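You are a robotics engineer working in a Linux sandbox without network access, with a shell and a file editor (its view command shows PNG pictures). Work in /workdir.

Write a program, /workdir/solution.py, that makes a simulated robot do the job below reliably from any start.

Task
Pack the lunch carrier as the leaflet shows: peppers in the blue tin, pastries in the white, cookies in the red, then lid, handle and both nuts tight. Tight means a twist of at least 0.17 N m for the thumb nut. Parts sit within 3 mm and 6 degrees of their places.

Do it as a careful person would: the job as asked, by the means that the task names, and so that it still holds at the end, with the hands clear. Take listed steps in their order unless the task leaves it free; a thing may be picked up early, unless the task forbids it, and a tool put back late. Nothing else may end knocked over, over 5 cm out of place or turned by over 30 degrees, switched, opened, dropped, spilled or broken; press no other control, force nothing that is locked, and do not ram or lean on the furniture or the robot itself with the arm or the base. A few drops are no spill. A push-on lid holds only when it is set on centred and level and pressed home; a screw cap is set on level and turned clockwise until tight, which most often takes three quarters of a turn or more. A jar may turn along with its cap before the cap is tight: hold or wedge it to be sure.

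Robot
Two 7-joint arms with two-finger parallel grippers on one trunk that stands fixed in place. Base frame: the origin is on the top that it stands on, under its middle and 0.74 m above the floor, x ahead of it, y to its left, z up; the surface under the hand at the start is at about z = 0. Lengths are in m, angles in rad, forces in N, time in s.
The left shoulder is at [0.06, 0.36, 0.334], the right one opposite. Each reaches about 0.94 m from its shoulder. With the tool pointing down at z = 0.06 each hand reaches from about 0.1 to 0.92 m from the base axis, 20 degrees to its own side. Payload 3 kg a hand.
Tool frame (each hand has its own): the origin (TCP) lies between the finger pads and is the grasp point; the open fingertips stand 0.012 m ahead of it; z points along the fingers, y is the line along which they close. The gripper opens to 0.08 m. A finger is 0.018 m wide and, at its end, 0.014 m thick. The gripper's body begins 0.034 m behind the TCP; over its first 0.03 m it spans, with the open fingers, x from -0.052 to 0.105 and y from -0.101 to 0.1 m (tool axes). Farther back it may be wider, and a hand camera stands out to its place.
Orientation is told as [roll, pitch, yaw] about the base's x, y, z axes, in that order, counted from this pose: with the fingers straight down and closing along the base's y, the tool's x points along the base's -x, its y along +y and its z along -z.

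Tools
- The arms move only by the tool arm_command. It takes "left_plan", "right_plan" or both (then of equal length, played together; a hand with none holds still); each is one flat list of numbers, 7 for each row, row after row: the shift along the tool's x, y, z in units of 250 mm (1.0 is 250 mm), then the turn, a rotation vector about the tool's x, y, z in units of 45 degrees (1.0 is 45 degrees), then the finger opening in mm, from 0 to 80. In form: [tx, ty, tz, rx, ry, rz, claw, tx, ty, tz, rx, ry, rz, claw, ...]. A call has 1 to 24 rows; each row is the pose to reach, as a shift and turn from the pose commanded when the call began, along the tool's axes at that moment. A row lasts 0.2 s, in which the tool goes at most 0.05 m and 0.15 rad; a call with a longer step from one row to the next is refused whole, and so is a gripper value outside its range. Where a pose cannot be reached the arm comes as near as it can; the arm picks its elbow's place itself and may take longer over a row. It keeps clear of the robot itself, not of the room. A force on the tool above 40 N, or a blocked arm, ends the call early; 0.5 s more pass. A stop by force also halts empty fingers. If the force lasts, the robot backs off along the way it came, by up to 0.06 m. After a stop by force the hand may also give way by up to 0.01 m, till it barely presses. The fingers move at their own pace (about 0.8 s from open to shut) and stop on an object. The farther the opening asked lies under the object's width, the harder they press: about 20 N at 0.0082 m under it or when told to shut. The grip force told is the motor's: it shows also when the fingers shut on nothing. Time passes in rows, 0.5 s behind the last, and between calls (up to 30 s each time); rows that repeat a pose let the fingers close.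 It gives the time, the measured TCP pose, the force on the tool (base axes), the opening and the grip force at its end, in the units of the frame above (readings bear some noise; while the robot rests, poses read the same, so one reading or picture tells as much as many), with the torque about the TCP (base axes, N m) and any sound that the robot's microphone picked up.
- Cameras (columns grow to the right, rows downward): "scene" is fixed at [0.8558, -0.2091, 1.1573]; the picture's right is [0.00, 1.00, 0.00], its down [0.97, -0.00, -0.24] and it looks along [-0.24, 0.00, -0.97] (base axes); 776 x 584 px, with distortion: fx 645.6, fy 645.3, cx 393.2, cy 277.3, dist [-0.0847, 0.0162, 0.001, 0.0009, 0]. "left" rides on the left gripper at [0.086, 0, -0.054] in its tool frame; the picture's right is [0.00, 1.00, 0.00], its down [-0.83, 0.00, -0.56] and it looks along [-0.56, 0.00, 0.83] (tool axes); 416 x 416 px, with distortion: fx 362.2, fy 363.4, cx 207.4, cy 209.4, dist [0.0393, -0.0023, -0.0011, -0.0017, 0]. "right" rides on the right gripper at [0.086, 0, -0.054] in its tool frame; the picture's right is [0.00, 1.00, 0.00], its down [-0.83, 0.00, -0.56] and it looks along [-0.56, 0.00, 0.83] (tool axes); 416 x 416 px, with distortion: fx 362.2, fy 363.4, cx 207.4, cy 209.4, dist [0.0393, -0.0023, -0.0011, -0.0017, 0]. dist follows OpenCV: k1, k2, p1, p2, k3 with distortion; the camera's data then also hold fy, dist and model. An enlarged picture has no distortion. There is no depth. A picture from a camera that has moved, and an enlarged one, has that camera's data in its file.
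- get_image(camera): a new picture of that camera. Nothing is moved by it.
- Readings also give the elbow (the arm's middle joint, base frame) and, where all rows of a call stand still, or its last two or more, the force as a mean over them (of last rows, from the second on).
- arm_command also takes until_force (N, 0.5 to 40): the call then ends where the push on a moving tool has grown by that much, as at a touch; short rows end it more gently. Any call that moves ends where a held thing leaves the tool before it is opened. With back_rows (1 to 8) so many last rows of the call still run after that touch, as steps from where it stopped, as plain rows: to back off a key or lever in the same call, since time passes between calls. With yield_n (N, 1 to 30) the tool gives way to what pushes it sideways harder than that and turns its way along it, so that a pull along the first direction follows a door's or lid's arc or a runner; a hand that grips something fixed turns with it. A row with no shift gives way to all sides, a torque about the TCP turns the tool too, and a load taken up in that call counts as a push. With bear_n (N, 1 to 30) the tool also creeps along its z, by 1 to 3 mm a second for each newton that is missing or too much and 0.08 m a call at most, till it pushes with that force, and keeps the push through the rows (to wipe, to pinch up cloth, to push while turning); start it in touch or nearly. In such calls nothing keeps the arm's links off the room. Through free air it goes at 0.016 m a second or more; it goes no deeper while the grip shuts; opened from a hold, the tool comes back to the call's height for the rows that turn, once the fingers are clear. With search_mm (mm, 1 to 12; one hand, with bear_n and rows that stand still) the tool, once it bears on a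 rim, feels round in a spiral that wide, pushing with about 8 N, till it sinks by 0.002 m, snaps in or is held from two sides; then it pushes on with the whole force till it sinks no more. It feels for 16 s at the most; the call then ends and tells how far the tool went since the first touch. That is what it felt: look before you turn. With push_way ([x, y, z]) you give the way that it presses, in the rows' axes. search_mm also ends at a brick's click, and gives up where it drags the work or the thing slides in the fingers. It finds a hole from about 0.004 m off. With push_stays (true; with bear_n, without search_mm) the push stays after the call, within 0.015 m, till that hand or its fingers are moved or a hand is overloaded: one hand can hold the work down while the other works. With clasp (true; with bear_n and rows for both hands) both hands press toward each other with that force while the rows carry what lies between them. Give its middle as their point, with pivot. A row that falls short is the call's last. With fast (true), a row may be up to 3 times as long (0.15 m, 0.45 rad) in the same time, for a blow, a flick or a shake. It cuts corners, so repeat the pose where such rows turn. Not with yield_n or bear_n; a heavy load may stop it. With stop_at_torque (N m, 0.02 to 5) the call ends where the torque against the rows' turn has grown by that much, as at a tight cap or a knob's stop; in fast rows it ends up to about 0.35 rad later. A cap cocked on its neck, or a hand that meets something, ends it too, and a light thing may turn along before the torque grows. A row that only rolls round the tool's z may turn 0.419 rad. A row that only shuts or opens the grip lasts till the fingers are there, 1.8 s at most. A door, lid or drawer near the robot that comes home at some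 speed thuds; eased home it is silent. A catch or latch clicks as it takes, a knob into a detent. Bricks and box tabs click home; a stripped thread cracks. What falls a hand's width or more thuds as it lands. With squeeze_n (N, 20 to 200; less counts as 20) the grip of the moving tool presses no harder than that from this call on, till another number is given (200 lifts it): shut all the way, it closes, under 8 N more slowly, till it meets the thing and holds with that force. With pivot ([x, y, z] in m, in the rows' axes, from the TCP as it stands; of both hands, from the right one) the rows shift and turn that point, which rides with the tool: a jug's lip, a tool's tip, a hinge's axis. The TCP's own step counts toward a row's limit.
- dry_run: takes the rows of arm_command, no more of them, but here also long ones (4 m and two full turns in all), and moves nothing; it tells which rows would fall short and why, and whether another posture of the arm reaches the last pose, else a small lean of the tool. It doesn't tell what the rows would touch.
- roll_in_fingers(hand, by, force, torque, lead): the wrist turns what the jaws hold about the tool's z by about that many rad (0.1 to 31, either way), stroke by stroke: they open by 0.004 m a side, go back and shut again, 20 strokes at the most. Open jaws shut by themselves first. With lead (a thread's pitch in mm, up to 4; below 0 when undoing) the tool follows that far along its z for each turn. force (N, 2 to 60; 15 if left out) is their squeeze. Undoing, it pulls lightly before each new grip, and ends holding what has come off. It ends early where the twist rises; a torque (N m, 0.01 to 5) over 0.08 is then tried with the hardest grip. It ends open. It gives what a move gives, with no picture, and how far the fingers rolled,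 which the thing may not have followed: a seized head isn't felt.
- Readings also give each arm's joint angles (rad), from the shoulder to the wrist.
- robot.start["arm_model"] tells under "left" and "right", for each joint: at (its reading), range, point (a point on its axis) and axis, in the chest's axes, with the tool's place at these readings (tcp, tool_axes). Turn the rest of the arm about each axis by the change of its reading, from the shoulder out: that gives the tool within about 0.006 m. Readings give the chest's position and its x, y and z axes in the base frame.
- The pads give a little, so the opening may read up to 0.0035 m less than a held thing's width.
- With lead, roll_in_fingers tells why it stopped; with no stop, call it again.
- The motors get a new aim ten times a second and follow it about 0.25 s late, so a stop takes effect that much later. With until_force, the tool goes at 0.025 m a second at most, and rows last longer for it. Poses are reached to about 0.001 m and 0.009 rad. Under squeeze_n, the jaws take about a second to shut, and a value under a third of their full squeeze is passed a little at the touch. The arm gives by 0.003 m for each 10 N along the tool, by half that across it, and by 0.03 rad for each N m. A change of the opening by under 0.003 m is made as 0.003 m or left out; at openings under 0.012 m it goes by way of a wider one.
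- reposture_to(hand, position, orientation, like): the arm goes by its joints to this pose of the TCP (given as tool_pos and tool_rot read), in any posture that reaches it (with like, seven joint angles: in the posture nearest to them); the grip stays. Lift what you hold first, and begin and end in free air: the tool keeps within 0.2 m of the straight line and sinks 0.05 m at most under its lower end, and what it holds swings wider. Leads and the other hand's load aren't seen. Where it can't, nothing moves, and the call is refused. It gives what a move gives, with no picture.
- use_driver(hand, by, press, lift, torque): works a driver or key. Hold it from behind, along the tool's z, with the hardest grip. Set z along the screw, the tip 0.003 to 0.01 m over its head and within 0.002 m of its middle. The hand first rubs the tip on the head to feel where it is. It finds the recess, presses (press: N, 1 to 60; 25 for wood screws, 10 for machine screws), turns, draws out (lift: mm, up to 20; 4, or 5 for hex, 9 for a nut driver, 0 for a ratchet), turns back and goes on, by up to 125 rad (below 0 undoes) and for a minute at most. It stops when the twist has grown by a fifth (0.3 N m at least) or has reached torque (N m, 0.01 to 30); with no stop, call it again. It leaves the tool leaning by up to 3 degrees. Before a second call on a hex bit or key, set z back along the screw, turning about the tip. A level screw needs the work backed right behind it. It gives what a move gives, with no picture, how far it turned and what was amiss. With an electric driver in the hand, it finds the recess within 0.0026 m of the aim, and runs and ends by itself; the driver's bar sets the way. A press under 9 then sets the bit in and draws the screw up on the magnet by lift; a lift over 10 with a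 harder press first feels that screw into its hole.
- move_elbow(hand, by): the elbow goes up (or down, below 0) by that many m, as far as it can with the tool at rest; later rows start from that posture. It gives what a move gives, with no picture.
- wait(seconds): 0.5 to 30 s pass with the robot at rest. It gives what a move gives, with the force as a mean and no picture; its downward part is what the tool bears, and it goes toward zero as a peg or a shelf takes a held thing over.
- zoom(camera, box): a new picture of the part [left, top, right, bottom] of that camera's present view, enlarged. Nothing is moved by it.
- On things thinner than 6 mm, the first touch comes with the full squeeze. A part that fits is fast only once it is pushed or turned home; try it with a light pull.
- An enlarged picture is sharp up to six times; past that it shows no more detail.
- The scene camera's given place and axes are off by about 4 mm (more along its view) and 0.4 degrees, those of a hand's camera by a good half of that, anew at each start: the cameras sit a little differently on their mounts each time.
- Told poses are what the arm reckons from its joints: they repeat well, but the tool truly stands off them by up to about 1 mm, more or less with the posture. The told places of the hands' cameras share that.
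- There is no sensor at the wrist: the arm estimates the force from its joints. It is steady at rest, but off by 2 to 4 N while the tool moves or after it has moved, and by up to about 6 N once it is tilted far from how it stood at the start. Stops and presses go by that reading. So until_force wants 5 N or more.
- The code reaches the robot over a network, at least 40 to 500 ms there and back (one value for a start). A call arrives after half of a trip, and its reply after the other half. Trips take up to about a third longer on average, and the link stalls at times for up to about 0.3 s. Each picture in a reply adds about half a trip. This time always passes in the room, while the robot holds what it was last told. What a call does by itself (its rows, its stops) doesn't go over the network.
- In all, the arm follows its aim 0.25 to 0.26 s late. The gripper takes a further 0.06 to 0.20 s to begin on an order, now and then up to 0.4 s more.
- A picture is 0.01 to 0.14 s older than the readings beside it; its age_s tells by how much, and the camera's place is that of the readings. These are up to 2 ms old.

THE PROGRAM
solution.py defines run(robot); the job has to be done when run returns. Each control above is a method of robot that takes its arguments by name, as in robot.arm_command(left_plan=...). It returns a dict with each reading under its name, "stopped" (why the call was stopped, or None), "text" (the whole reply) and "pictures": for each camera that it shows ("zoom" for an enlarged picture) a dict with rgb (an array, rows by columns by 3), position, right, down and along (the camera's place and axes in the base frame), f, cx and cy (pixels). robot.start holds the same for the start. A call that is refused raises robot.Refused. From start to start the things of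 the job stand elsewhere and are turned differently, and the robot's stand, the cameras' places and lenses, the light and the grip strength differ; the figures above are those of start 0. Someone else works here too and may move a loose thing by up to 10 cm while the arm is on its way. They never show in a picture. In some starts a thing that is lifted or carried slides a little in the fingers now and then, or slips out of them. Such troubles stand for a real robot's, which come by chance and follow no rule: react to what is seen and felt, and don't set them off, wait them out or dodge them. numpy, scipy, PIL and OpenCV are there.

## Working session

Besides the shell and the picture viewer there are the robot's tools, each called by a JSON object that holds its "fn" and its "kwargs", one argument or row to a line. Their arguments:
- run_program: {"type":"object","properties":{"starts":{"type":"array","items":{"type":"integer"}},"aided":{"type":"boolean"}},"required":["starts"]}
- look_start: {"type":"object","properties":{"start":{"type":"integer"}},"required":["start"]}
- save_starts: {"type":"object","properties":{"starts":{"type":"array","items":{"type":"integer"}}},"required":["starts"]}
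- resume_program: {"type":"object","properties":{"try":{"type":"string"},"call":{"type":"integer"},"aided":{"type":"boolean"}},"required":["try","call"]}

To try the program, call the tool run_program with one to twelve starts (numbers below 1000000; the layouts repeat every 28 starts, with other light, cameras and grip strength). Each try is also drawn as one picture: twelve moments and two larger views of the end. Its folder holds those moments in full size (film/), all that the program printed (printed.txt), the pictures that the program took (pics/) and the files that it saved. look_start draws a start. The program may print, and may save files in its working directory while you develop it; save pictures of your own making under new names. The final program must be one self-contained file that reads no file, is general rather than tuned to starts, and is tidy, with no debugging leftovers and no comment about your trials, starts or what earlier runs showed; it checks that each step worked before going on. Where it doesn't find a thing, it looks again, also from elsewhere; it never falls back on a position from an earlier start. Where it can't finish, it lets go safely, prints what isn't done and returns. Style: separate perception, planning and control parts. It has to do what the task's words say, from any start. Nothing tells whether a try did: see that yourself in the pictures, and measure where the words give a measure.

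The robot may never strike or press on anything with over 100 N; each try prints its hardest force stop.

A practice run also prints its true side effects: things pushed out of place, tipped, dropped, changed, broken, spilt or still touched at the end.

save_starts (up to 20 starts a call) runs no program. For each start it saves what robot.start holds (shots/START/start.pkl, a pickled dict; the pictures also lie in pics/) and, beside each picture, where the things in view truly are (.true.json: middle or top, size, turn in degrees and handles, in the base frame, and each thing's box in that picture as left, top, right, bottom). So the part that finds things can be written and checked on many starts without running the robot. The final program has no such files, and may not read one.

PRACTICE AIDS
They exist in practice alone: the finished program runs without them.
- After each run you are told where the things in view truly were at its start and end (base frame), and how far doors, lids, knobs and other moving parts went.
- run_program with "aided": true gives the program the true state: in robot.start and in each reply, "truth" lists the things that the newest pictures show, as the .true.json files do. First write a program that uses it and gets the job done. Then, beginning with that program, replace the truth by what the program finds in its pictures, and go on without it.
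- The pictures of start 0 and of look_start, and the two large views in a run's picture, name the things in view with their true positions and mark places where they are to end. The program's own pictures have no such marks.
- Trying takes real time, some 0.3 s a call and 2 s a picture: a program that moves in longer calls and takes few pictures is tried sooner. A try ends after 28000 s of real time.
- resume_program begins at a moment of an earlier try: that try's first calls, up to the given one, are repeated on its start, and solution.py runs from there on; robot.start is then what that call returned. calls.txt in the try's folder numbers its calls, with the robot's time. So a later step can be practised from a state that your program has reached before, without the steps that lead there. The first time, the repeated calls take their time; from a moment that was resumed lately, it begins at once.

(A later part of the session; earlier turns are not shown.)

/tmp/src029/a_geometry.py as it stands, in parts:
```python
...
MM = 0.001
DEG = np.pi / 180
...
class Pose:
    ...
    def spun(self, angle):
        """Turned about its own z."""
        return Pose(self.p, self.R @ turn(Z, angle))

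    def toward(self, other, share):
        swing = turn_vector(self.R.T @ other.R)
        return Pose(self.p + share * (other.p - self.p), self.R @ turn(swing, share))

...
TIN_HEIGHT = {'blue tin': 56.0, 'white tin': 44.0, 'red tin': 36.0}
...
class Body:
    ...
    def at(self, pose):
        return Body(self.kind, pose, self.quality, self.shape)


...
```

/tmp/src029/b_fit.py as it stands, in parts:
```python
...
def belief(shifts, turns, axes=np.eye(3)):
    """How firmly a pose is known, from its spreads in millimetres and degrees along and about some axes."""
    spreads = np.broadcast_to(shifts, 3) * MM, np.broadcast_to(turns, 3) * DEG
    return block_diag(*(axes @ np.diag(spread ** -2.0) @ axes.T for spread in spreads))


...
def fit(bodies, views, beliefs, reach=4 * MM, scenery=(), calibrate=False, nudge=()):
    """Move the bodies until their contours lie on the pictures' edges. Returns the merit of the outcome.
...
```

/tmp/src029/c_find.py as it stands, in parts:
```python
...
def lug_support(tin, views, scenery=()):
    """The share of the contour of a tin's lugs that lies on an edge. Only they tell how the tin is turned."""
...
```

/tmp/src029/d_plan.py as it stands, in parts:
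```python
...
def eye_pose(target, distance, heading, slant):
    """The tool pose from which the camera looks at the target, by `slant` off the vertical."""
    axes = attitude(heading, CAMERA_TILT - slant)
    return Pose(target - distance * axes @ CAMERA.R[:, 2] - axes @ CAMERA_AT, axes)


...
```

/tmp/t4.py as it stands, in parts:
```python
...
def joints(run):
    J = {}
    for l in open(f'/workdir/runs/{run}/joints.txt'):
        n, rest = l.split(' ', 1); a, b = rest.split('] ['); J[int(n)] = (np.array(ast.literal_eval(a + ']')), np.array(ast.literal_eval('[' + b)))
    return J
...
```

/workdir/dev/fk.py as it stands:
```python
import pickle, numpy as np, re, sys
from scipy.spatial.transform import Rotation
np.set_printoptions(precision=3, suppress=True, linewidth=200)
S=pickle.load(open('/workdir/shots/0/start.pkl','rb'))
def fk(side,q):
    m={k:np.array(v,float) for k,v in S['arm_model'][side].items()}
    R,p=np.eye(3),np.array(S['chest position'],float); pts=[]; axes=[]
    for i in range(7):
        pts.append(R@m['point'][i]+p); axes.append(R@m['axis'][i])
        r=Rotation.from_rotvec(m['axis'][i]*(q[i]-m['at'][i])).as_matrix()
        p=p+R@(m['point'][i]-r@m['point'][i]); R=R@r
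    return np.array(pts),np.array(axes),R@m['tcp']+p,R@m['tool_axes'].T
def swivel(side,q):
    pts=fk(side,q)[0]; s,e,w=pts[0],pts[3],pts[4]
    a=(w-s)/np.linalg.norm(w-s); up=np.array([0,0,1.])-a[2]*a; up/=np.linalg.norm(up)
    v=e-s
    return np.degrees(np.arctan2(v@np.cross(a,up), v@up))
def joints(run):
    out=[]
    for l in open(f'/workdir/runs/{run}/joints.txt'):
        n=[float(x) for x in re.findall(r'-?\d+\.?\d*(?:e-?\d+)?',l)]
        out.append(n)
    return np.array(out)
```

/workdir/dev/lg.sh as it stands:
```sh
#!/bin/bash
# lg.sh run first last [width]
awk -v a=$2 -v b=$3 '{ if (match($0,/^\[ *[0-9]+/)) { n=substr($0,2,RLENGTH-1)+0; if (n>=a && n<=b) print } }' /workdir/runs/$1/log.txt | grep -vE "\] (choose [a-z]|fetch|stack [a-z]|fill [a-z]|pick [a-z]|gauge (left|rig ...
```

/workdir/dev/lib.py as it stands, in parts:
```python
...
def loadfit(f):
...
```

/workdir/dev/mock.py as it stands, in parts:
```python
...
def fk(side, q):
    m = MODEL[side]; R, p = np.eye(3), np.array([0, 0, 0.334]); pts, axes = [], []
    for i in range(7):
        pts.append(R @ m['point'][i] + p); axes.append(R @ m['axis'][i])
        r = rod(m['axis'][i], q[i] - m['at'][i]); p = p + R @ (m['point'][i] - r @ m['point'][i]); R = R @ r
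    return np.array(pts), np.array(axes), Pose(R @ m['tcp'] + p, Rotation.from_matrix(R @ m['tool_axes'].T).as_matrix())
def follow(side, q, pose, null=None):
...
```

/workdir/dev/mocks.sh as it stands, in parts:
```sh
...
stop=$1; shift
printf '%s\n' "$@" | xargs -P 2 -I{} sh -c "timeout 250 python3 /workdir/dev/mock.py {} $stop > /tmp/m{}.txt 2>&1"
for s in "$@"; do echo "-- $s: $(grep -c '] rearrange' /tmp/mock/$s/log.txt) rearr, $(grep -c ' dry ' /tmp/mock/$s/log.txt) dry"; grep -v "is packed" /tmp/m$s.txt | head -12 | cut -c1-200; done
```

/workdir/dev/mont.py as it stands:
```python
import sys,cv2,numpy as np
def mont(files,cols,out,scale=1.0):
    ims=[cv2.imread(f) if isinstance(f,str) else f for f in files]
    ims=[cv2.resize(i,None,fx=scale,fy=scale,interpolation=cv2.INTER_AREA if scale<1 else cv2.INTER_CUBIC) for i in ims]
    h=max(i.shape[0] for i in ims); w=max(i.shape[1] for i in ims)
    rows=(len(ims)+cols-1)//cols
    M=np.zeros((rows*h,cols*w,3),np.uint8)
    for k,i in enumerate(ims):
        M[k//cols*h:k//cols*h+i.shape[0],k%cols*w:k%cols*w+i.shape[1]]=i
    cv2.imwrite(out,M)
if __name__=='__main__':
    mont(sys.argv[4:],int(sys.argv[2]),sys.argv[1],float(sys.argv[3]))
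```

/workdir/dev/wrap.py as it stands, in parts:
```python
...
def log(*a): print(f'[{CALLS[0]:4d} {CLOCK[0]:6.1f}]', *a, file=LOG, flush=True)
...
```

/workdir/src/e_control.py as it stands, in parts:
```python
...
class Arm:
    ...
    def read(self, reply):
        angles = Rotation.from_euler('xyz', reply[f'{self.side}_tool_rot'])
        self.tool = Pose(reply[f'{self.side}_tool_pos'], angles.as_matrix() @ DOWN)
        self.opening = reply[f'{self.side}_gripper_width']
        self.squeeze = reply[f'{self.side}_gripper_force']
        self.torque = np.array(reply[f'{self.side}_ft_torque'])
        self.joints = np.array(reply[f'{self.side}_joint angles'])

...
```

View /tmp/m1.jpg

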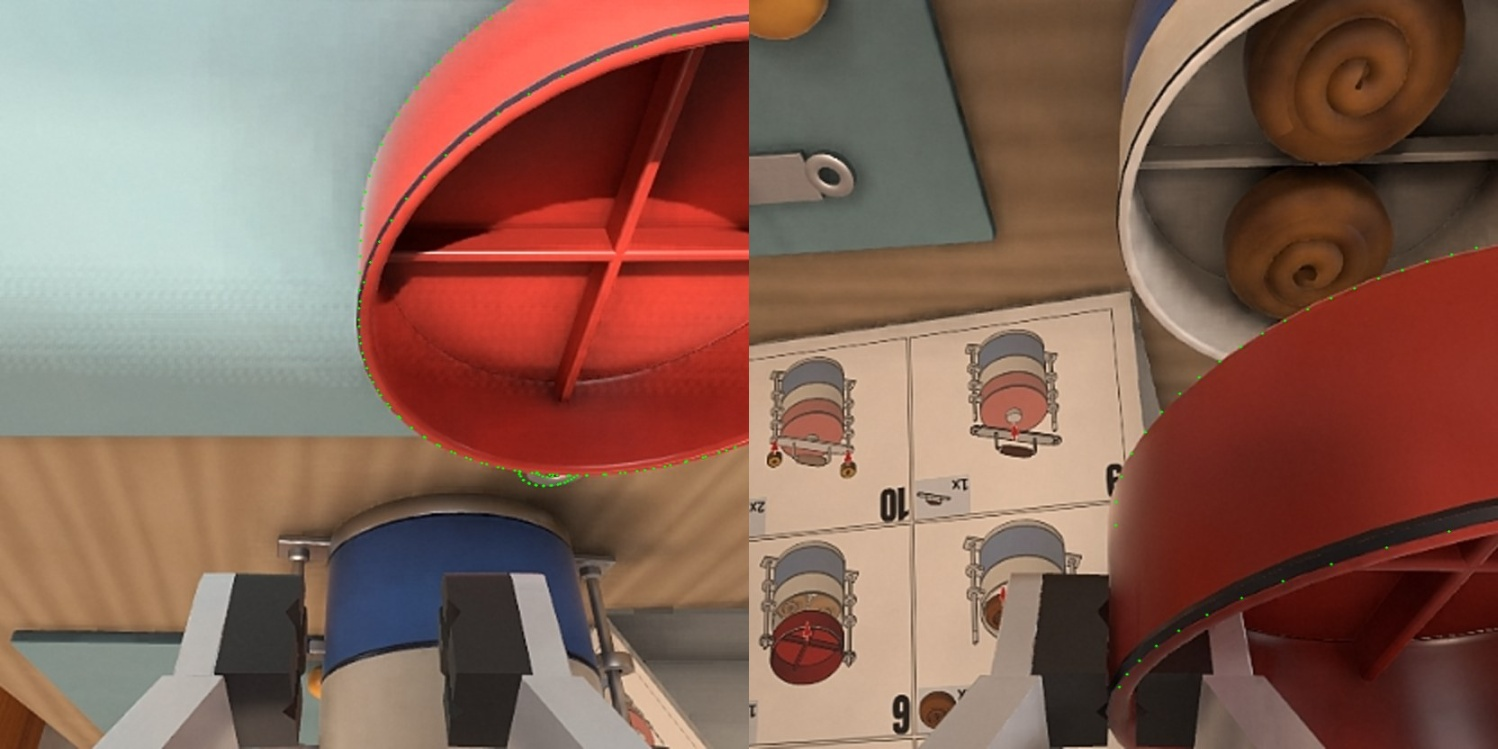

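```bash
cd /workdir; cat > /tmp/side.py <<'EOF'
import glob, re
for d in sorted(glob.glob('/workdir/runs/02[2-9]_start*')):
    try: L = open(d + '/log.txt').read().splitlines()
    except: continue
    step = None; rec = []
    fy = None
    for l in L:
        m = re.match(r'frame p=\[\s*(\S+)\s+(\S+)', l)
        if m: fy = float(m.group(2))
        m = re.search(r'===== \d+ packing a (.*)', l)
        if m: step = m.group(1)
        if step and (step.endswith('tin') or step in ('lid', 'handle')):
            m = re.search(r'choose -> (\w+) pick .* release \[\s*(\S+)\s+(\S+)\s+(\S+)\s*\] h(\S+) lean (\d+)', l)
            if m: rec.append([step, m.group(1), round(float(m.group(3)) - fy), m.group(5), m.group(6), 0])
            if re.search(r'fit\d+ gauge', l) and rec: rec[-1][-1] += 1
    print(d[-11:], ' | '.join(f'{r[0][:3]} {r[1][0]} dy{r[2]} h{r[3]} l{r[4]} n{r[5]}' for r in rec if r[5]))
EOF
python3 /tmp/side.py
```

```text
/022_start0 
022_start10 
022_start13 
022_start22 
024_start11 
024_start12 
024_start14 
024_start15 
024_start16 
/024_start2 
/024_start3 
/024_start4 
/024_start5 
/024_start6 
/024_start7 
/024_start9 
025_start11 blu r dy-1 h89 l0 n1 | whi r dy-1 h89 l0 n1 | red l dy-1 h-91 l0 n1 | lid r dy-1 h89 l0 n1 | han l dy0 h-91 l0 n1
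025_start13 blu r dy-53 h20 l0 n1 | whi r dy-53 h-161 l0 n1 | red l dy53 h-161 l16 n1 | lid r dy-1 h19 l0 n1
025_start14 blu r dy-11 h78 l0 n1 | whi r dy-11 h78 l0 n1 | red r dy11 h78 l30 n1 | lid r dy1 h78 l0 n1 | han l dy1 h-102 l0 n1
025_start22 blu r dy54 h16 l0 n1 | whi r dy-54 h-165 l0 n1 | red r dy-54 h15 l30 n1
027_start13 blu r dy53 h20 l0 n1 | whi r dy-54 h-160 l0 n1 | red r dy51 h-161 l30 n1 | lid r dy-2 h79 l0 n1 | han l dy-2 h-161 l0 n1
027_start17 blu r dy0 h90 l0 n1 | whi r dy1 h90 l0 n1 | red r dy1 h90 l16 n1 | lid r dy1 h90 l0 n1 | han l dy0 h-89 l0 n1
027_start22 blu r dy54 h16 l16 n1 | whi r dy-54 h-165 l0 n1 | red r dy-54 h15 l30 n1 | lid r dy0 h15 l0 n1 | han r dy-7 h105 l84 n1
027_start27 blu r dy55 h173 l0 n1 | whi r dy54 h-6 l0 n1 | red r dy56 h173 l30 n1 | lid r dy0 h172 l0 n1 | han l dy0 h173 l12 n1
028_start16 blu r dy7 h97 l0 n1 | whi r dy6 h97 l0 n1 | red r dy-7 h97 l30 n1 | lid r dy0 h97 l0 n1 | han l dy0 h-83 l0 n1
028_start18 blu r dy56 h177 l0 n1
/028_start2 blu r dy50 h-153 l0 n1 | whi r dy49 h-152 l0 n1
/028_start6 blu r dy6 h84 l0 n1 | whi r dy5 h83 l0 n1 | red r dy-6 h84 l30 n1 | lid r dy-1 h83 l0 n1 | han l dy-1 h-97 l0 n1
029_start29 blu r dy-3 h87 l0 n1
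029_start30 blu r dy-50 h27 l0 n1
029_start33 blu r dy-6 h84 l0 n1
029_start46 blu r dy56 h-4 l0 n1 | whi r dy55 h177 l0 n1 | red r dy56 h177 l16 n5 | red r dy56 h-4 l16 n5 | red r dy-56 h-4 l16 n1 | lid r dy-2 h11 l0 n1 | han l dy-2 h176 l0 n1
```

```bash
cd /workdir; awk '$1>=315 && $1<=343 {print $1, $2,$3,$4,$5,$6,$7,$8}' runs/029_start46/joints.txt; bash dev/lg.sh 029_start46 316 343 170 | grep -E "L:|elbow|rep"
```

```text
316 [0.677, 0.578, -0.332, 1.196, 0.574, 1.625, -2.1]
317 [0.677, 0.579, -0.332, 1.196, 0.574, 1.625, -2.1]
318 [0.677, 0.579, -0.332, 1.194, 0.574, 1.625, -2.1]
319 [0.675, 0.579, -0.332, 1.194, 0.574, 1.625, -2.1]
320 [0.675, 0.579, -0.33, 1.194, 0.574, 1.625, -2.1]
321 [0.862, -0.337, -0.326, 2.042, 0.07, 1.702, 0.569]
324 [0.646, 0.305, -0.55, 1.618, 0.208, 1.864, 0.068]
327 [0.766, 0.564, -0.415, 1.223, 0.443, 1.953, 0.394]
332 [0.766, 0.564, -0.415, 1.225, 0.443, 1.953, 0.394]
334 [0.766, 0.564, -0.415, 1.225, 0.443, 1.953, 0.396]
335 [0.766, 0.564, -0.415, 1.225, 0.443, 1.953, 0.396]
336 [0.766, 0.564, -0.415, 1.225, 0.443, 1.953, 0.396]
338 [1.155, -0.717, -0.407, 2.745, -0.131, 0.661, -0.347]
340 [2.697, -0.607, -2.0, 1.569, -0.101, 1.337, -1.613]
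341 [1.667, 0.679, -2.161, 2.335, 0.586, 1.283, -0.798]
342 [-0.304, -0.34, -0.016, 2.358, -0.007, 1.122, -0.312]
343 [0.291, 0.328, 0.169, 1.567, 0.389, 1.381, -1.92]
[ 321 590.7] arm {L: 22, R: 22} l [397.5 149.7 462. ] h0.1 F[-1.3 -1. 0.6] Tz-0.17 w53.0/0.1 r [ 307.5 -420.3 485.8] h0.1 F[-1.4 1.3 -1.4] Tz0.13 w21.0/0.0 
[ 324 592.8] arm {L: 6, R: 6} l [559.9 250.6 356.3] h0.0 F[-1.8 -1.6 0.4] Tz-0.08 w53.0/0.0 r [ 520.6 -279.3 427. ] h-0.1 F[-1.5 -0.1 1.1] Tz0.19 w21.0/0.1 
[ 327 594.9] arm {L: 6, R: 6} l [560.2 29.5 356.6] h0.0 F[ 0.7 0.2 -0.5] Tz-0.07 w53.0/0.0 r [ 539.9 -520.7 426.1] h-0.1 F[-1.8 0.5 1.1] Tz0.08 w21.0/0.2 
[ 338 624.6] arm {R: 13, L: 13} l [342.5 67. 363.6] h-70.0 F[-1.9 -0.9 -2.1] Tz0.06 w53.0/0.0 r [ 429.1 -234.4 210.2] h-3.5 F[-1.9 -1.7 -1. ] Tz0.22 w4.0/42.2 
[ 340 627.3] arm {L: 9} l [602.5 22.3 362.1] h-129.8 F[-2.7 0.2 -2. ] Tz0.0 w53.0/0.1 the left upper arm leant on something, up to 11 N
[ 341 632.0] arm {L: 20} l [477.8 499.4 358. ] h0.2 F[ 0. -0.2 -1.6] Tz-0.06 w53.0/0.1 the left upper arm leant on something, up to 9 N
[ 342 637.3] rep {hand: left, position: [0.48, 0.5, 0.36], orientation: [0, 0, 0], like: [-0.3217505543966422, -0.3381483645335903, 0.0, 2.3582473589031365, 2.41105756162
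[ 343 642.0] arm {L: 20} l [600. 20.8 364.6] h-130.4 F[-1.7 -0.1 -3. ] Tz-0.05 w53.0/0.0 
```

```bash
cd /workdir; cat > /tmp/wind.py <<'EOF'
import glob, re, numpy as np
rows=[]
for d in sorted(glob.glob('/workdir/runs/02[5-9]_start*')):
    try: L = open(d + '/joints.txt').read().splitlines()
    except: continue
    J = []
    for l in L:
        n, rest = l.split(' ', 1); a, b = eval(rest.replace('] [', '], [')); J.append((int(n), a, b))
    for s in (1, 2):
        for p, q in zip(J, J[1:]):
            a, b = np.array(p[s]), np.array(q[s])
            if abs(a[2]) < np.pi / 2:
                lat = np.sin(a[1]) * np.sin(a[2])
                if abs(b[2]) > 1.2: print(d[-11:], 'LR'[s - 1], q[0], a, b, f'lat {lat:.2f}')
                if a[1] * b[1] < 0 and abs(b[2]) < 1.2 and abs(a[1]) > .2: rows.append((lat, a[1], b[1], b[0], b[2]))
rows = np.array(rows); print(len(rows)); 
np.set_printoptions(precision=2, suppress=True, linewidth=200)
print(rows[np.argsort(-np.abs(rows[:, 0]))][:25])
print(np.percentile(np.abs(rows[:,0]), [10,25,50,75,90]))
EOF
python3 /tmp/wind.py; python3 - <<'EOF'
import pickle,glob
s=pickle.load(open(glob.glob('/workdir/shots/0/start.pkl')[0],'rb'))
print(s['arm_model']['left']['range'], s['arm_model']['right']['range'])
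EOF
cat dev/mock.py
```

```text
025_start11 L 371 [ 1.442  0.932 -0.508  0.969  0.401  1.253 -2.997] [ 2.524  0.461 -1.979  1.951  0.326  1.665 -0.368] lat -0.39
029_start46 L 340 [ 1.155 -0.717 -0.407  2.745 -0.131  0.661 -0.347] [ 2.697 -0.607 -2.     1.569 -0.101  1.337 -1.613] lat 0.26
029_start46 R 284 [-0.897  0.349  0.737  2.611  0.138  0.321  1.267] [-0.789 -0.037  1.299  2.382  0.206  1.007  0.443] lat 0.23
029_start46 R 286 [-0.789 -0.037  1.299  2.382  0.206  1.007  0.443] [-0.789 -0.035  1.299  2.382  0.202  1.005  0.447] lat -0.04
029_start46 R 287 [-0.789 -0.035  1.299  2.382  0.202  1.005  0.447] [-0.789 -0.033  1.299  2.382  0.202  1.005  0.447] lat -0.03
029_start46 R 289 [-0.789 -0.033  1.299  2.382  0.202  1.005  0.447] [-0.744  0.188  1.243  2.409 -0.035  0.908  0.618] lat -0.03
029_start46 R 290 [-0.744  0.188  1.243  2.409 -0.035  0.908  0.618] [-0.857  0.003  1.356  2.388  0.173  0.997  0.468] lat 0.18
029_start46 R 291 [-0.857  0.003  1.356  2.388  0.173  0.997  0.468] [-0.852 -0.047  1.347  2.382  0.227  1.019  0.426] lat 0.00
029_start46 R 293 [-0.852 -0.047  1.347  2.382  0.227  1.019  0.426] [-0.85  -0.051  1.346  2.381  0.23   1.021  0.424] lat -0.05
029_start46 R 295 [-0.85  -0.051  1.346  2.381  0.23   1.021  0.424] [-0.777  0.206  1.278  2.409 -0.056  0.908  0.637] lat -0.05
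029_start46 R 296 [-0.777  0.206  1.278  2.409 -0.056  0.908  0.637] [-0.939  0.016  1.442  2.386  0.161  0.995  0.478] lat 0.20
029_start46 R 297 [-0.939  0.016  1.442  2.386  0.161  0.995  0.478] [-0.935 -0.072  1.431  2.379  0.255  1.026  0.405] lat 0.02
029_start46 R 299 [-0.935 -0.072  1.431  2.379  0.255  1.026  0.405] [-0.934 -0.073  1.428  2.381  0.26   1.023  0.408] lat -0.07
029_start46 R 301 [-0.934 -0.073  1.428  2.381  0.26   1.023  0.408] [-0.796  0.204  1.292  2.414 -0.058  0.899  0.651] lat -0.07
029_start46 R 302 [-0.796  0.204  1.292  2.414 -0.058  0.899  0.651] [-0.981 -0.003  1.48   2.393  0.187  0.983  0.475] lat 0.19
029_start46 R 303 [-0.981 -0.003  1.48   2.393  0.187  0.983  0.475] [-0.944 -0.096  1.44   2.384  0.286  1.019  0.4  ] lat -0.00
029_start46 R 305 [-0.944 -0.096  1.44   2.384  0.286  1.019  0.4  ] [-0.946 -0.094  1.44   2.384  0.284  1.019  0.4  ] lat -0.10
029_start46 R 307 [-0.946 -0.094  1.44   2.384  0.284  1.019  0.4  ] [-0.782  0.192  1.281  2.416 -0.038  0.895  0.628] lat -0.09
029_start46 R 308 [-0.782  0.192  1.281  2.416 -0.038  0.895  0.628] [-0.929 -0.014  1.429  2.391  0.19   0.99   0.469] lat 0.18
029_start46 R 309 [-0.929 -0.014  1.429  2.391  0.19   0.99   0.469] [-0.911 -0.075  1.408  2.384  0.257  1.018  0.419] lat -0.01
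029_start46 R 311 [-0.911 -0.075  1.408  2.384  0.257  1.018  0.419] [-0.911 -0.075  1.408  2.384  0.257  1.016  0.419] lat -0.07
029_start46 R 313 [-0.911 -0.075  1.408  2.384  0.257  1.016  0.419] [-0.785  0.202  1.285  2.412 -0.056  0.902  0.639] lat -0.07
029_start46 R 314 [-0.785  0.202  1.285  2.412 -0.056  0.902  0.639] [-0.948  0.003  1.449  2.389  0.173  0.99   0.475] lat 0.19
666
[[-0.49  0.93 -0.57  0.71 -0.9 ]
 [-0.49  0.74 -1.08  0.87 -0.57]
 [ 0.4   0.76 -0.1   0.45  0.32]
 [ 0.32  0.72 -0.1   0.57  0.2 ]
 [-0.31  0.75 -0.49  0.94 -0.34]
 [ 0.3   0.72 -0.52  0.04  0.5 ]
 [ 0.28  0.8  -0.34 -0.24 -0.08]
 [ 0.28  0.8  -0.34 -0.24 -0.08]
 [-0.28 -0.89  0.21 -0.82  1.06]
 [-0.27  0.58 -0.54  1.23 -0.52]
 [-0.27 -0.88  0.21 -0.81  1.04]
 [ 0.27  0.75 -0.43  0.23  0.3 ]
 [-0.27  0.58 -0.63  1.19 -0.46]
 [ 0.27 -0.79  0.34  0.33 -0.53]
 [-0.26 -0.51  0.46 -0.2   0.32]
 [-0.26  0.77 -0.4   0.88 -0.27]
 [-0.26  0.68 -0.52  0.85 -0.28]
 [-0.26  0.58 -0.63  1.19 -0.46]
 [-0.26  0.65 -0.5   0.97 -0.26]
 [ 0.26  1.   -0.26 -0.48 -0.17]
 [ 0.26  0.34 -0.27 -0.71  0.94]
 [ 0.26  0.98 -0.81 -0.24  0.03]
 [ 0.26 -0.79  0.34  0.31 -0.51]
 [-0.25  0.66 -0.49  0.96 -0.24]
 [-0.25  0.58 -0.64  1.2  -0.47]]
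[0.02 0.05 0.1  0.17 0.22]
[[-2.86234, 2.86234], [-1.72788, 1.72788], [-2.86234, 2.86234], [0.10472, 3.03687], [-2.86234, 2.86234], [-0.57596, 3.12414], [-3.64774, 2.07694]] [[-2.86234, 2.86234], [-1.72788, 1.72788], [-2.86234, 2.86234], [0.10472, 3.03687], [-2.86234, 2.86234], [-0.57596, 3.12414], [-3.64774, 2.07694]]
"""kinematic mock with min-norm IK: python3 dev/mock.py start"""
import sys, pickle, os, json, glob
sys.path.insert(0, '/workdir/dev'); import fk as FK
os.makedirs(f'/tmp/mock/{sys.argv[1]}', exist_ok=True); os.chdir(f'/tmp/mock/{sys.argv[1]}')
src = ''.join(open(f).read() for f in sorted(glob.glob('/workdir/src/[a-z]_*.py')))
exec(compile(src, 'all', 'exec'))
s = sys.argv[1]
DET = pickle.load(open(f'/workdir/v/det{s}.pkl', 'rb'))
def fit(bodies, views, *a, **k):
    for b in bodies: b.quality = 0.9
def fit_well(bodies, *a, **k): fit(bodies, None)
def paint_match(*a): return 1.0
def lug_support(*a): return 1.0
TABLE = []
def _lc(self, views):
    if not self.carrier:
        for k, v in DET.items(): setattr(self, k, [Body(t[0], Pose(t[1], t[2])) for t in v])
        TABLE.append(self)
    return True
Table.locate_fixtures = lambda self, v: True; Table.locate_carrier = _lc; Table.locate_parts = lambda self, v: True
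Crew.inspect = lambda self, body: self.look_round(body.centre, 0.24 + body.shape.radius)
Arm.stroke = lambda self, m, f=Arm.stroke: (f(self, m), 1)[1]
Arm.twist = lambda self, m: 1
STOP_AT, STATE = int(sys.argv[2]) if len(sys.argv) > 2 else 99, None
exec(compile(open('/workdir/dev/wrap.py').read().replace("cv2.imwrite(", "0 and (").replace("pickle.dump(", "0 and ("), 'wrap', 'exec'))
MODEL = {k: {n: np.array(v, float) for n, v in FK.S['arm_model'][k].items()} for k in ('left', 'right')}
RANGE = MODEL['left']['range']
def rod(axis, a):
    K = np.array([[0, -axis[2], axis[1]], [axis[2], 0, -axis[0]], [-axis[1], axis[0], 0]]) / np.linalg.norm(axis)
    return np.eye(3) + np.sin(a) * K + (1 - np.cos(a)) * K @ K
def fk(side, q):
    m = MODEL[side]; R, p = np.eye(3), np.array([0, 0, 0.334]); pts, axes = [], []
    for i in range(7):
        pts.append(R @ m['point'][i] + p); axes.append(R @ m['axis'][i])
        r = rod(m['axis'][i], q[i] - m['at'][i]); p = p + R @ (m['point'][i] - r @ m['point'][i]); R = R @ r
    return np.array(pts), np.array(axes), Pose(R @ m['tcp'] + p, Rotation.from_matrix(R @ m['tool_axes'].T).as_matrix())
def follow(side, q, pose, null=None):
    for it in range(12):
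        pts, ax, t = fk(side, q)
        e = np.r_[pose.p - t.p, turn_vector(pose.R @ t.R.T)]
        if np.abs(e).max() < 1e-4 and (it or null is None): break
        J = np.vstack([np.cross(ax, t.p - pts).T, ax.T]); W = np.ones(7)
        for _ in range(3):
            Jp = (J * W).T @ np.linalg.inv((J * W) @ J.T + 1e-4 * np.eye(6)); dq = Jp @ e
            if null is not None and not it: dq = dq + (np.eye(7) - Jp @ J) @ null
            dq *= min(1, 0.12 / np.abs(dq).max())
            over = (q + dq < RANGE[:, 0]) | (q + dq > RANGE[:, 1])
            if not over.any(): break
            W[over] = 0
        q = np.clip(q + dq, RANGE[:, 0], RANGE[:, 1])
    return q, np.abs(e).max() < 3e-3
BALL = np.vstack([LINK_BALL])
def links(side, q):
    p, a, t = fk(side, q)
    m = [np.linspace(p[0], p[2], 6)[1:], p[3] + np.outer((-.055, 0, .055), a[3]), np.linspace(p[4], p[4] + 0.384 * a[4] * (1 if side == 'left' else -1), 8), p[4] + np.outer((-.032, .032), a[5])]
    return (np.vstack(m)[:, None] + BALL).reshape(-1, 3)
STATS = dict(elbow=0, hinge=0, link=1, hand=1, repost=0)
class Robot:
    class Refused(Exception): pass
    def __init__(self):
        self.start = pickle.load(open(f'/workdir/shots/{s}/start.pkl', 'rb'))
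        self.t = 0; self.w = dict(left=0.08, right=0.08)
        self.q = {k: np.array(self.start[f'{k}_joint angles']) for k in self.w}
        self.pose = {k: Pose(self.start[f'{k}_tool_pos'], DOWN) for k in self.w}
        self.tall = None
    def reply(self):
        r = dict(self.start, time_s=self.t, stopped=None, text='')
        for k in self.w:
            r[f'{k}_tool_pos'] = self.pose[k].p; r[f'{k}_tool_rot'] = Rotation.from_matrix(self.pose[k].R @ DOWN).as_euler('xyz'); r[f'{k}_gripper_width'] = max(self.w[k], 0.004); r[f'{k}_gripper_force'] = 20 * (self.w[k] == 0)
            r[f'{k}_joint angles'] = self.q[k].round(3).tolist()
        return r
    def arm_command(self, **kw):
        tall = Terrain([Body(t[0], Pose(t[1], t[2])) for t in DET['fixtures'] if t[0] == 'leaflet'] + (TABLE[0].carrier if TABLE else []), 6 * MM)
        for k in self.w:
            if f'{k}_plan' in kw:
                rows = np.array(kw[f'{k}_plan']).reshape(-1, 7); assert len(rows) <= 24
                base = last = self.pose[k]; worst = 1; short = 0; hand = 1
                for row in rows:
                    new = base @ Pose(row[:3] * 0.25, turn(row[3:6], 45 * DEG)); d, a = last.gap(new); last = new
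                    assert d <= 0.05 and a <= 0.15 or d < 0.002 and a < 0.419, (d, a)
                    self.q[k], ok = follow(k, self.q[k], new); self.w[k] = row[6] * MM
                    self.pose[k] = new if ok else fk(k, self.q[k])[2]; short += not ok
                    worst = min(worst, tall.gap(links(k, self.q[k])))
                    if new.p[0] < 0.42 and new.p[1] > -0.15: hand = min(hand, tall.gap(self.pose[k](hand_skin(0.04)[::3]) ))
                    STATS['hinge'] = max(STATS['hinge'], abs(np.sin(self.q[k][1]) * np.sin(self.q[k][2])))
                STATS['link'] = min(STATS['link'], worst)
                if worst < 0.005: print(f'[{CALLS[0]}] LINK', k, round(worst / MM), self.q[k], new.p)
                if hand < 0 and np.linalg.norm((new.p - TABLE[0].frame.pose.p)[:2]) > 0.1: print(f'[{CALLS[0]}] HAND', k, round(hand / MM), new.p)
                if short: print(f'[{CALLS[0]}] SHORT', k, short, self.q[k], new.p)
                self.t += (0.5 + 0.2 * len(rows)) / (('left_plan' in kw) + ('right_plan' in kw))
                if kw.get('until_force'): self.t += base.gap(new)[0] / 0.025
        d = np.linalg.norm(self.pose['left'].p - self.pose['right'].p)
        if d < 0.2: print(f'[{CALLS[0]}] CLOSE', d)
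        return self.reply()
    def move_elbow(self, hand, by):
        q = self.q[hand]; STATS['elbow'] += 1; self.t += 1.2
        for _ in range(8):
            tries = [follow(hand, q, self.pose[hand], np.eye(7)[2] * d) for d in (-0.1, 0.1)]
            q = max([q] + [t for t, ok in tries if ok], key=lambda t: fk(hand, t)[0][3][2])
        self.q[hand] = q
        return self.reply()
    def reposture_to(self, hand, position, orientation, like):
        self.q[hand] = np.array(like); STATS['repost'] += 1; self.t += 6
        return self.reply()
    def dry_run(self, **kw):
        (name, rows), = kw.items(); k = name[:-5]; q = self.q[k]; last = self.pose[k]
        for n, row in enumerate(np.reshape(rows, (-1, 7))):
            new = self.pose[k] @ Pose(row[:3] * 0.25, turn(row[3:6], 45 * DEG))
            for share in (0.33, 0.67, 1): q, ok = follow(k, q, last.toward(new, share))
            last = new
            if not ok: return dict(text=f'fall short row {n} {q} {new.p}')
        return dict(text='ok')
    def get_image(self, camera): return dict(self.reply(), pictures=self.start['pictures'])
    def zoom(self, camera, box): return dict(self.reply(), pictures={'zoom': self.start['pictures'][camera]})
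    def wait(self, seconds): return self.reply()
t0 = time.process_time(); run(Robot()); print('start', s, 'cpu', round(time.process_time() - t0), {k: round(float(v), 3) for k, v in STATS.items()})
```

```bash
cd /workdir; cat > /tmp/w2.py <<'EOF'
import sys; sys.path.insert(0,'/workdir/dev')
from lib import *
import fk as FK
src = open('/workdir/dev/mock.py').read()
exec(src[src.index('MODEL ='):src.index('BALL =')])
np.set_printoptions(precision=2, suppress=True)
q0 = np.array([1.155, -0.717, -0.407, 2.745, -0.131, 0.661, -0.347])
start = fk('left', q0)[2]
sh = np.array([0.06,0.36,0.334])
goal = eye_pose(np.array([0.4325,-0.1815,0.165]), 0.42, -130*DEG, 60*DEG)
print(start.p, goal.p)
for d in range(0, 8):
    q = q0.copy()
    for _ in range(d): q, ok = follow('left', q, start, np.eye(7)[2] * 0.1)
    q1 = q.copy()
    for s in np.linspace(0, 1, 40): q, ok = follow('left', q, start.toward(goal, s))
    print(q1, 'lat %.2f' % (np.sin(q1[1]) * np.sin(q1[2])), '->', q)
EOF
python3 /tmp/w2.py; grep -h "elbow" runs/029_start46/log.txt runs/028_start16/log.txt runs/028_start6/log.txt | cut -c1-100 | head -40
```

```text
[0.34 0.07 0.36] [0.6  0.02 0.36]
[ 1.16 -0.72 -0.41  2.75 -0.13  0.66 -0.35] lat 0.26 -> [ 2.71 -0.58 -2.02  1.58 -0.07  1.32 -1.63]
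[ 1.13 -0.71 -0.38  2.75 -0.1   0.66 -0.37] lat 0.24 -> [ 1.24  0.55 -1.05  1.52  0.86  1.6  -2.16]
[ 1.11 -0.7  -0.36  2.75 -0.07  0.66 -0.39] lat 0.23 -> [ 1.22  0.53 -1.02  1.52  0.84  1.59 -2.15]
[ 1.08 -0.7  -0.33  2.75 -0.05  0.66 -0.41] lat 0.21 -> [ 1.19  0.51 -0.98  1.52  0.82  1.58 -2.14]
[ 1.06 -0.69 -0.31  2.75 -0.02  0.66 -0.43] lat 0.20 -> [ 1.17  0.5  -0.94  1.53  0.8   1.56 -2.13]
[ 1.04 -0.69 -0.28  2.75  0.01  0.66 -0.45] lat 0.18 -> [ 1.14  0.48 -0.9   1.53  0.77  1.55 -2.12]
[ 1.01 -0.69 -0.26  2.75  0.04  0.66 -0.47] lat 0.16 -> [ 1.11  0.46 -0.86  1.53  0.75  1.54 -2.11]
[ 0.99 -0.68 -0.23  2.75  0.07  0.66 -0.49] lat 0.15 -> [ 1.08  0.45 -0.81  1.53  0.73  1.52 -2.1 ]
[  16   29.4]     elbow left [ 0.52  0.57  0.45  1.55 -0.28  1.09 -2.02]  
[  46  108.9]     elbow right [-0.44 -0.85 -0.06  2.75  0.41  1.32 -1.82]  
[  56  123.6]     elbow left [ 0.57  0.52  0.48  1.72 -0.55  1.07 -1.11]  
[ 106  225.0]     elbow right [-0.38 -0.86 -0.12  2.75  0.37  1.31 -1.78]  
[ 135  270.1]     elbow right [-0.6  -0.84  0.25  2.34  0.09  1.81 -0.44]  
[ 147  305.1]     elbow left [ 0.1   0.62  0.35  1.94 -0.72  0.59 -1.65]  
[ 154  316.5]     elbow left [ 0.87  0.43  0.1   1.86 -0.11  0.63 -2.94]  
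[ 206  397.7]     elbow left [ 0.7   0.55 -0.18  2.02  0.15  0.69 -0.1 ]  
[ 273  497.4]     elbow left [ 0.67  0.55 -0.28  1.23  0.39  1.94  0.43]  
[ 287  534.5]     elbow left [ 0.73  0.35 -0.35  1.55  0.55  1.44 -2.01]  
[ 389  711.0]     elbow left [ 0.57  0.45  0.49  1.9  -0.47  0.7  -2.39]  
[ 452  809.4]     elbow right [-0.25 -0.87 -0.22  2.76  0.29  1.28 -1.71]  
[  16   31.9]     elbow left [ 0.54  0.6   0.4   1.48 -0.25  1.11 -2.03]  
[  97  197.6]     elbow left [ 0.88  0.48  0.06  1.78 -0.15  0.67 -2.77]  
[ 110  222.9]     elbow left [ 0.52  0.61 -0.31  1.87  0.21  0.93 -0.17]  
[ 132  265.7]     elbow left [ 0.25  1.11  0.33  1.01 -0.18  1.32 -2.67]  
[ 133  266.6]     elbow left [ 0.25  1.11  0.33  1.01 -0.18  1.32 -2.67]  
[ 134  267.4]     elbow left [ 0.25  1.11  0.33  1.01 -0.18  1.32 -2.67]  
[ 174  336.2]     elbow left [ 0.68  0.75 -0.47  0.94  0.69  1.76 -2.11]  
[ 175  337.6]     elbow left [ 0.68  0.75 -0.47  0.94  0.69  1.76 -2.11]  
[ 176  339.0]     elbow left [ 0.68  0.75 -0.47  0.94  0.69  1.76 -2.11]  
[ 205  390.1]     elbow left [ 0.29 -0.4  -0.55  2.36 -0.23  1.14 -0.13]  
[ 224  420.9]     elbow right [-0.22 -0.74 -0.24  2.98 -0.19  0.91 -2.02]  
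[ 287  525.0]     elbow left [ 1.14  0.31 -0.85  1.71  0.68  1.39 -1.98]  
[ 295  536.9]     elbow left [ 0.69  0.74 -0.48  0.95  0.7   1.75 -2.12]  
[ 296  538.1]     elbow left [ 0.57  0.71 -0.26  0.97  0.56  1.7  -2.07]  
[ 394  685.2]     elbow left [ 0.15  0.72  0.47  1.02  0.12  1.61 -1.9 ]  
[ 395  686.1]     elbow left [ 0.15  0.72  0.47  1.02  0.12  1.61 -1.9 ]  
[ 396  687.0]     elbow left [ 0.15  0.72  0.47  1.02  0.12  1.61 -1.9 ]  
[ 416  711.2]     elbow left [ 0.16  0.73  0.47  1.    0.12  1.62 -1.89]  
[ 417  712.1]     elbow left [ 0.16  0.73  0.47  1.    0.12  1.62 -1.89]  
[ 418  712.9]     elbow left [ 0.16  0.73  0.47  1.    0.12  1.62 -1.89]  
[  16   32.1]     elbow left [ 0.47  0.83  0.48  1.14 -0.37  1.26 -2.  ]  
[  17   33.3]     elbow left [ 0.58  0.79  0.3   1.15 -0.23  1.23 -2.07]  
[  80  165.4]     elbow left [ 0.69  0.82  0.25  1.16 -0.41  1.25 -1.2 ]  
[ 121  236.7]     elbow right [ 0.16  0.42 -0.54  2.19  0.37  0.62 -1.24]  
[ 140  271.8]     elbow right [-0.23 -0.72 -0.09  2.69  0.43  1.1  -1.54]  
[ 198  367.6]     elbow left [ 0.79  0.54 -0.61  1.34  0.73  1.51 -1.97]  
[ 199  368.8]     elbow left [ 0.6   0.49 -0.33  1.35  0.6   1.46 -1.91]  
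[ 237  427.8]     elbow left [ 0.66  0.76  0.27  1.34 -0.22  1.01 -3.1 ]  
```

```bash
cd /workdir; cat > /tmp/q2.py <<'EOF'
import sys; sys.path.insert(0,'/workdir/dev')
from lib import *
import collections
S = collections.defaultdict(list)
for f in sorted(glob.glob('/workdir/runs/02[7-9]_start*/fit*_[gc][ah]*.pkl')):
    d = loadfit(f)
    if len(d['after']) < 2: continue
    held, base = d['after']
    if base.kind in TIN_HEIGHT:
        b = base.at(base.pose); V = d['views']
        fit([held, b], V, [belief(.01,.01), belief(.01,.01)], 3*MM, d['scenery'])
        S[(f.split('_')[-1][:-4], base.kind)].append((round(lug_support(b, V, [held, *d['scenery']]), 2), round(lug_support(b.at(b.pose.spun(0.5)), V, [held, *d['scenery']]), 2), f[14:-4]))
for k, v in sorted(S.items()):
    v.sort(); print(k, len(v), v[:3], 'median', v[len(v)//2][0], 'neg max', sorted(x[1] for x in v)[-4:])
EOF
time python3 /tmp/q2.py; grep -h "check | pepper" runs/02[5-9]*/log.txt | sed 's/.*pepper.* q=\([0-9.]*\) d.*|.*paint \([0-9.]*\).*/\2 \1/' | sort | head -12 | tr '\n' ';'
```

```text
('check', 'blue tin') 29 [(np.float64(0.52), np.float64(0.06), '029_start29/fit015_check'), (np.float64(0.57), np.float64(0.05), '029_start29/fit023_check'), (np.float64(0.59), np.float64(0.04), '028_start18/fit015_check')] median 0.63 neg max [np.float64(0.08), np.float64(0.1), np.float64(0.18), np.float64(0.19)]
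('check', 'red tin') 15 [(np.float64(0.48), np.float64(0.06), '028_start6/fit064_check'), (np.float64(0.51), np.float64(0.08), '029_start46/fit074_check'), (np.float64(0.53), np.float64(0.1), '028_start6/fit050_check')] median 0.58 neg max [np.float64(0.1), np.float64(0.12), np.float64(0.14), np.float64(0.15)]
('check', 'white tin') 11 [(np.float64(0.12), np.float64(0.12), '028_start2/fit041_check'), (np.float64(0.14), np.float64(0.14), '028_start2/fit043_check'), (np.float64(0.14), np.float64(0.14), '028_start2/fit044_check')] median 0.58 neg max [np.float64(0.13), np.float64(0.14), np.float64(0.14), np.float64(0.16)]
('gauge', 'blue tin') 47 [(np.float64(0.06), np.float64(0.08), '029_start29/fit032_gauge'), (np.float64(0.06), np.float64(0.09), '029_start29/fit036_gauge'), (np.float64(0.07), np.float64(0.07), '029_start29/fit040_gauge')] median 0.54 neg max [np.float64(0.11), np.float64(0.11), np.float64(0.11), np.float64(0.11)]
('gauge', 'red tin') 35 [(np.float64(0.47), np.float64(0.05), '027_start13/fit053_gauge'), (np.float64(0.47), np.float64(0.05), '027_start22/fit053_gauge'), (np.float64(0.47), np.float64(0.07), '027_start27/fit055_gauge')] median 0.5 neg max [np.float64(0.15), np.float64(0.15), np.float64(0.17), np.float64(0.17)]
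('gauge', 'white tin') 15 [(np.float64(0.15), np.float64(0.11), '028_start2/fit040_gauge'), (np.float64(0.3), np.float64(0.07), '027_start17/fit035_gauge'), (np.float64(0.44), np.float64(0.07), '029_start46/fit040_gauge')] median 0.5 neg max [np.float64(0.11), np.float64(0.11), np.float64(0.15), np.float64(0.16)]
0.00 0.32;0.03 0.30;0.79 0.65;0.86 0.72;0.94 0.74;0.96 0.73;1.00 0.69;1.00 0.70;1.00 0.70;1.00 0.71;1.00 0.73;1.00 0.74;
real	0m25.112s
user	0m24.778s
sys	0m0.256s
```

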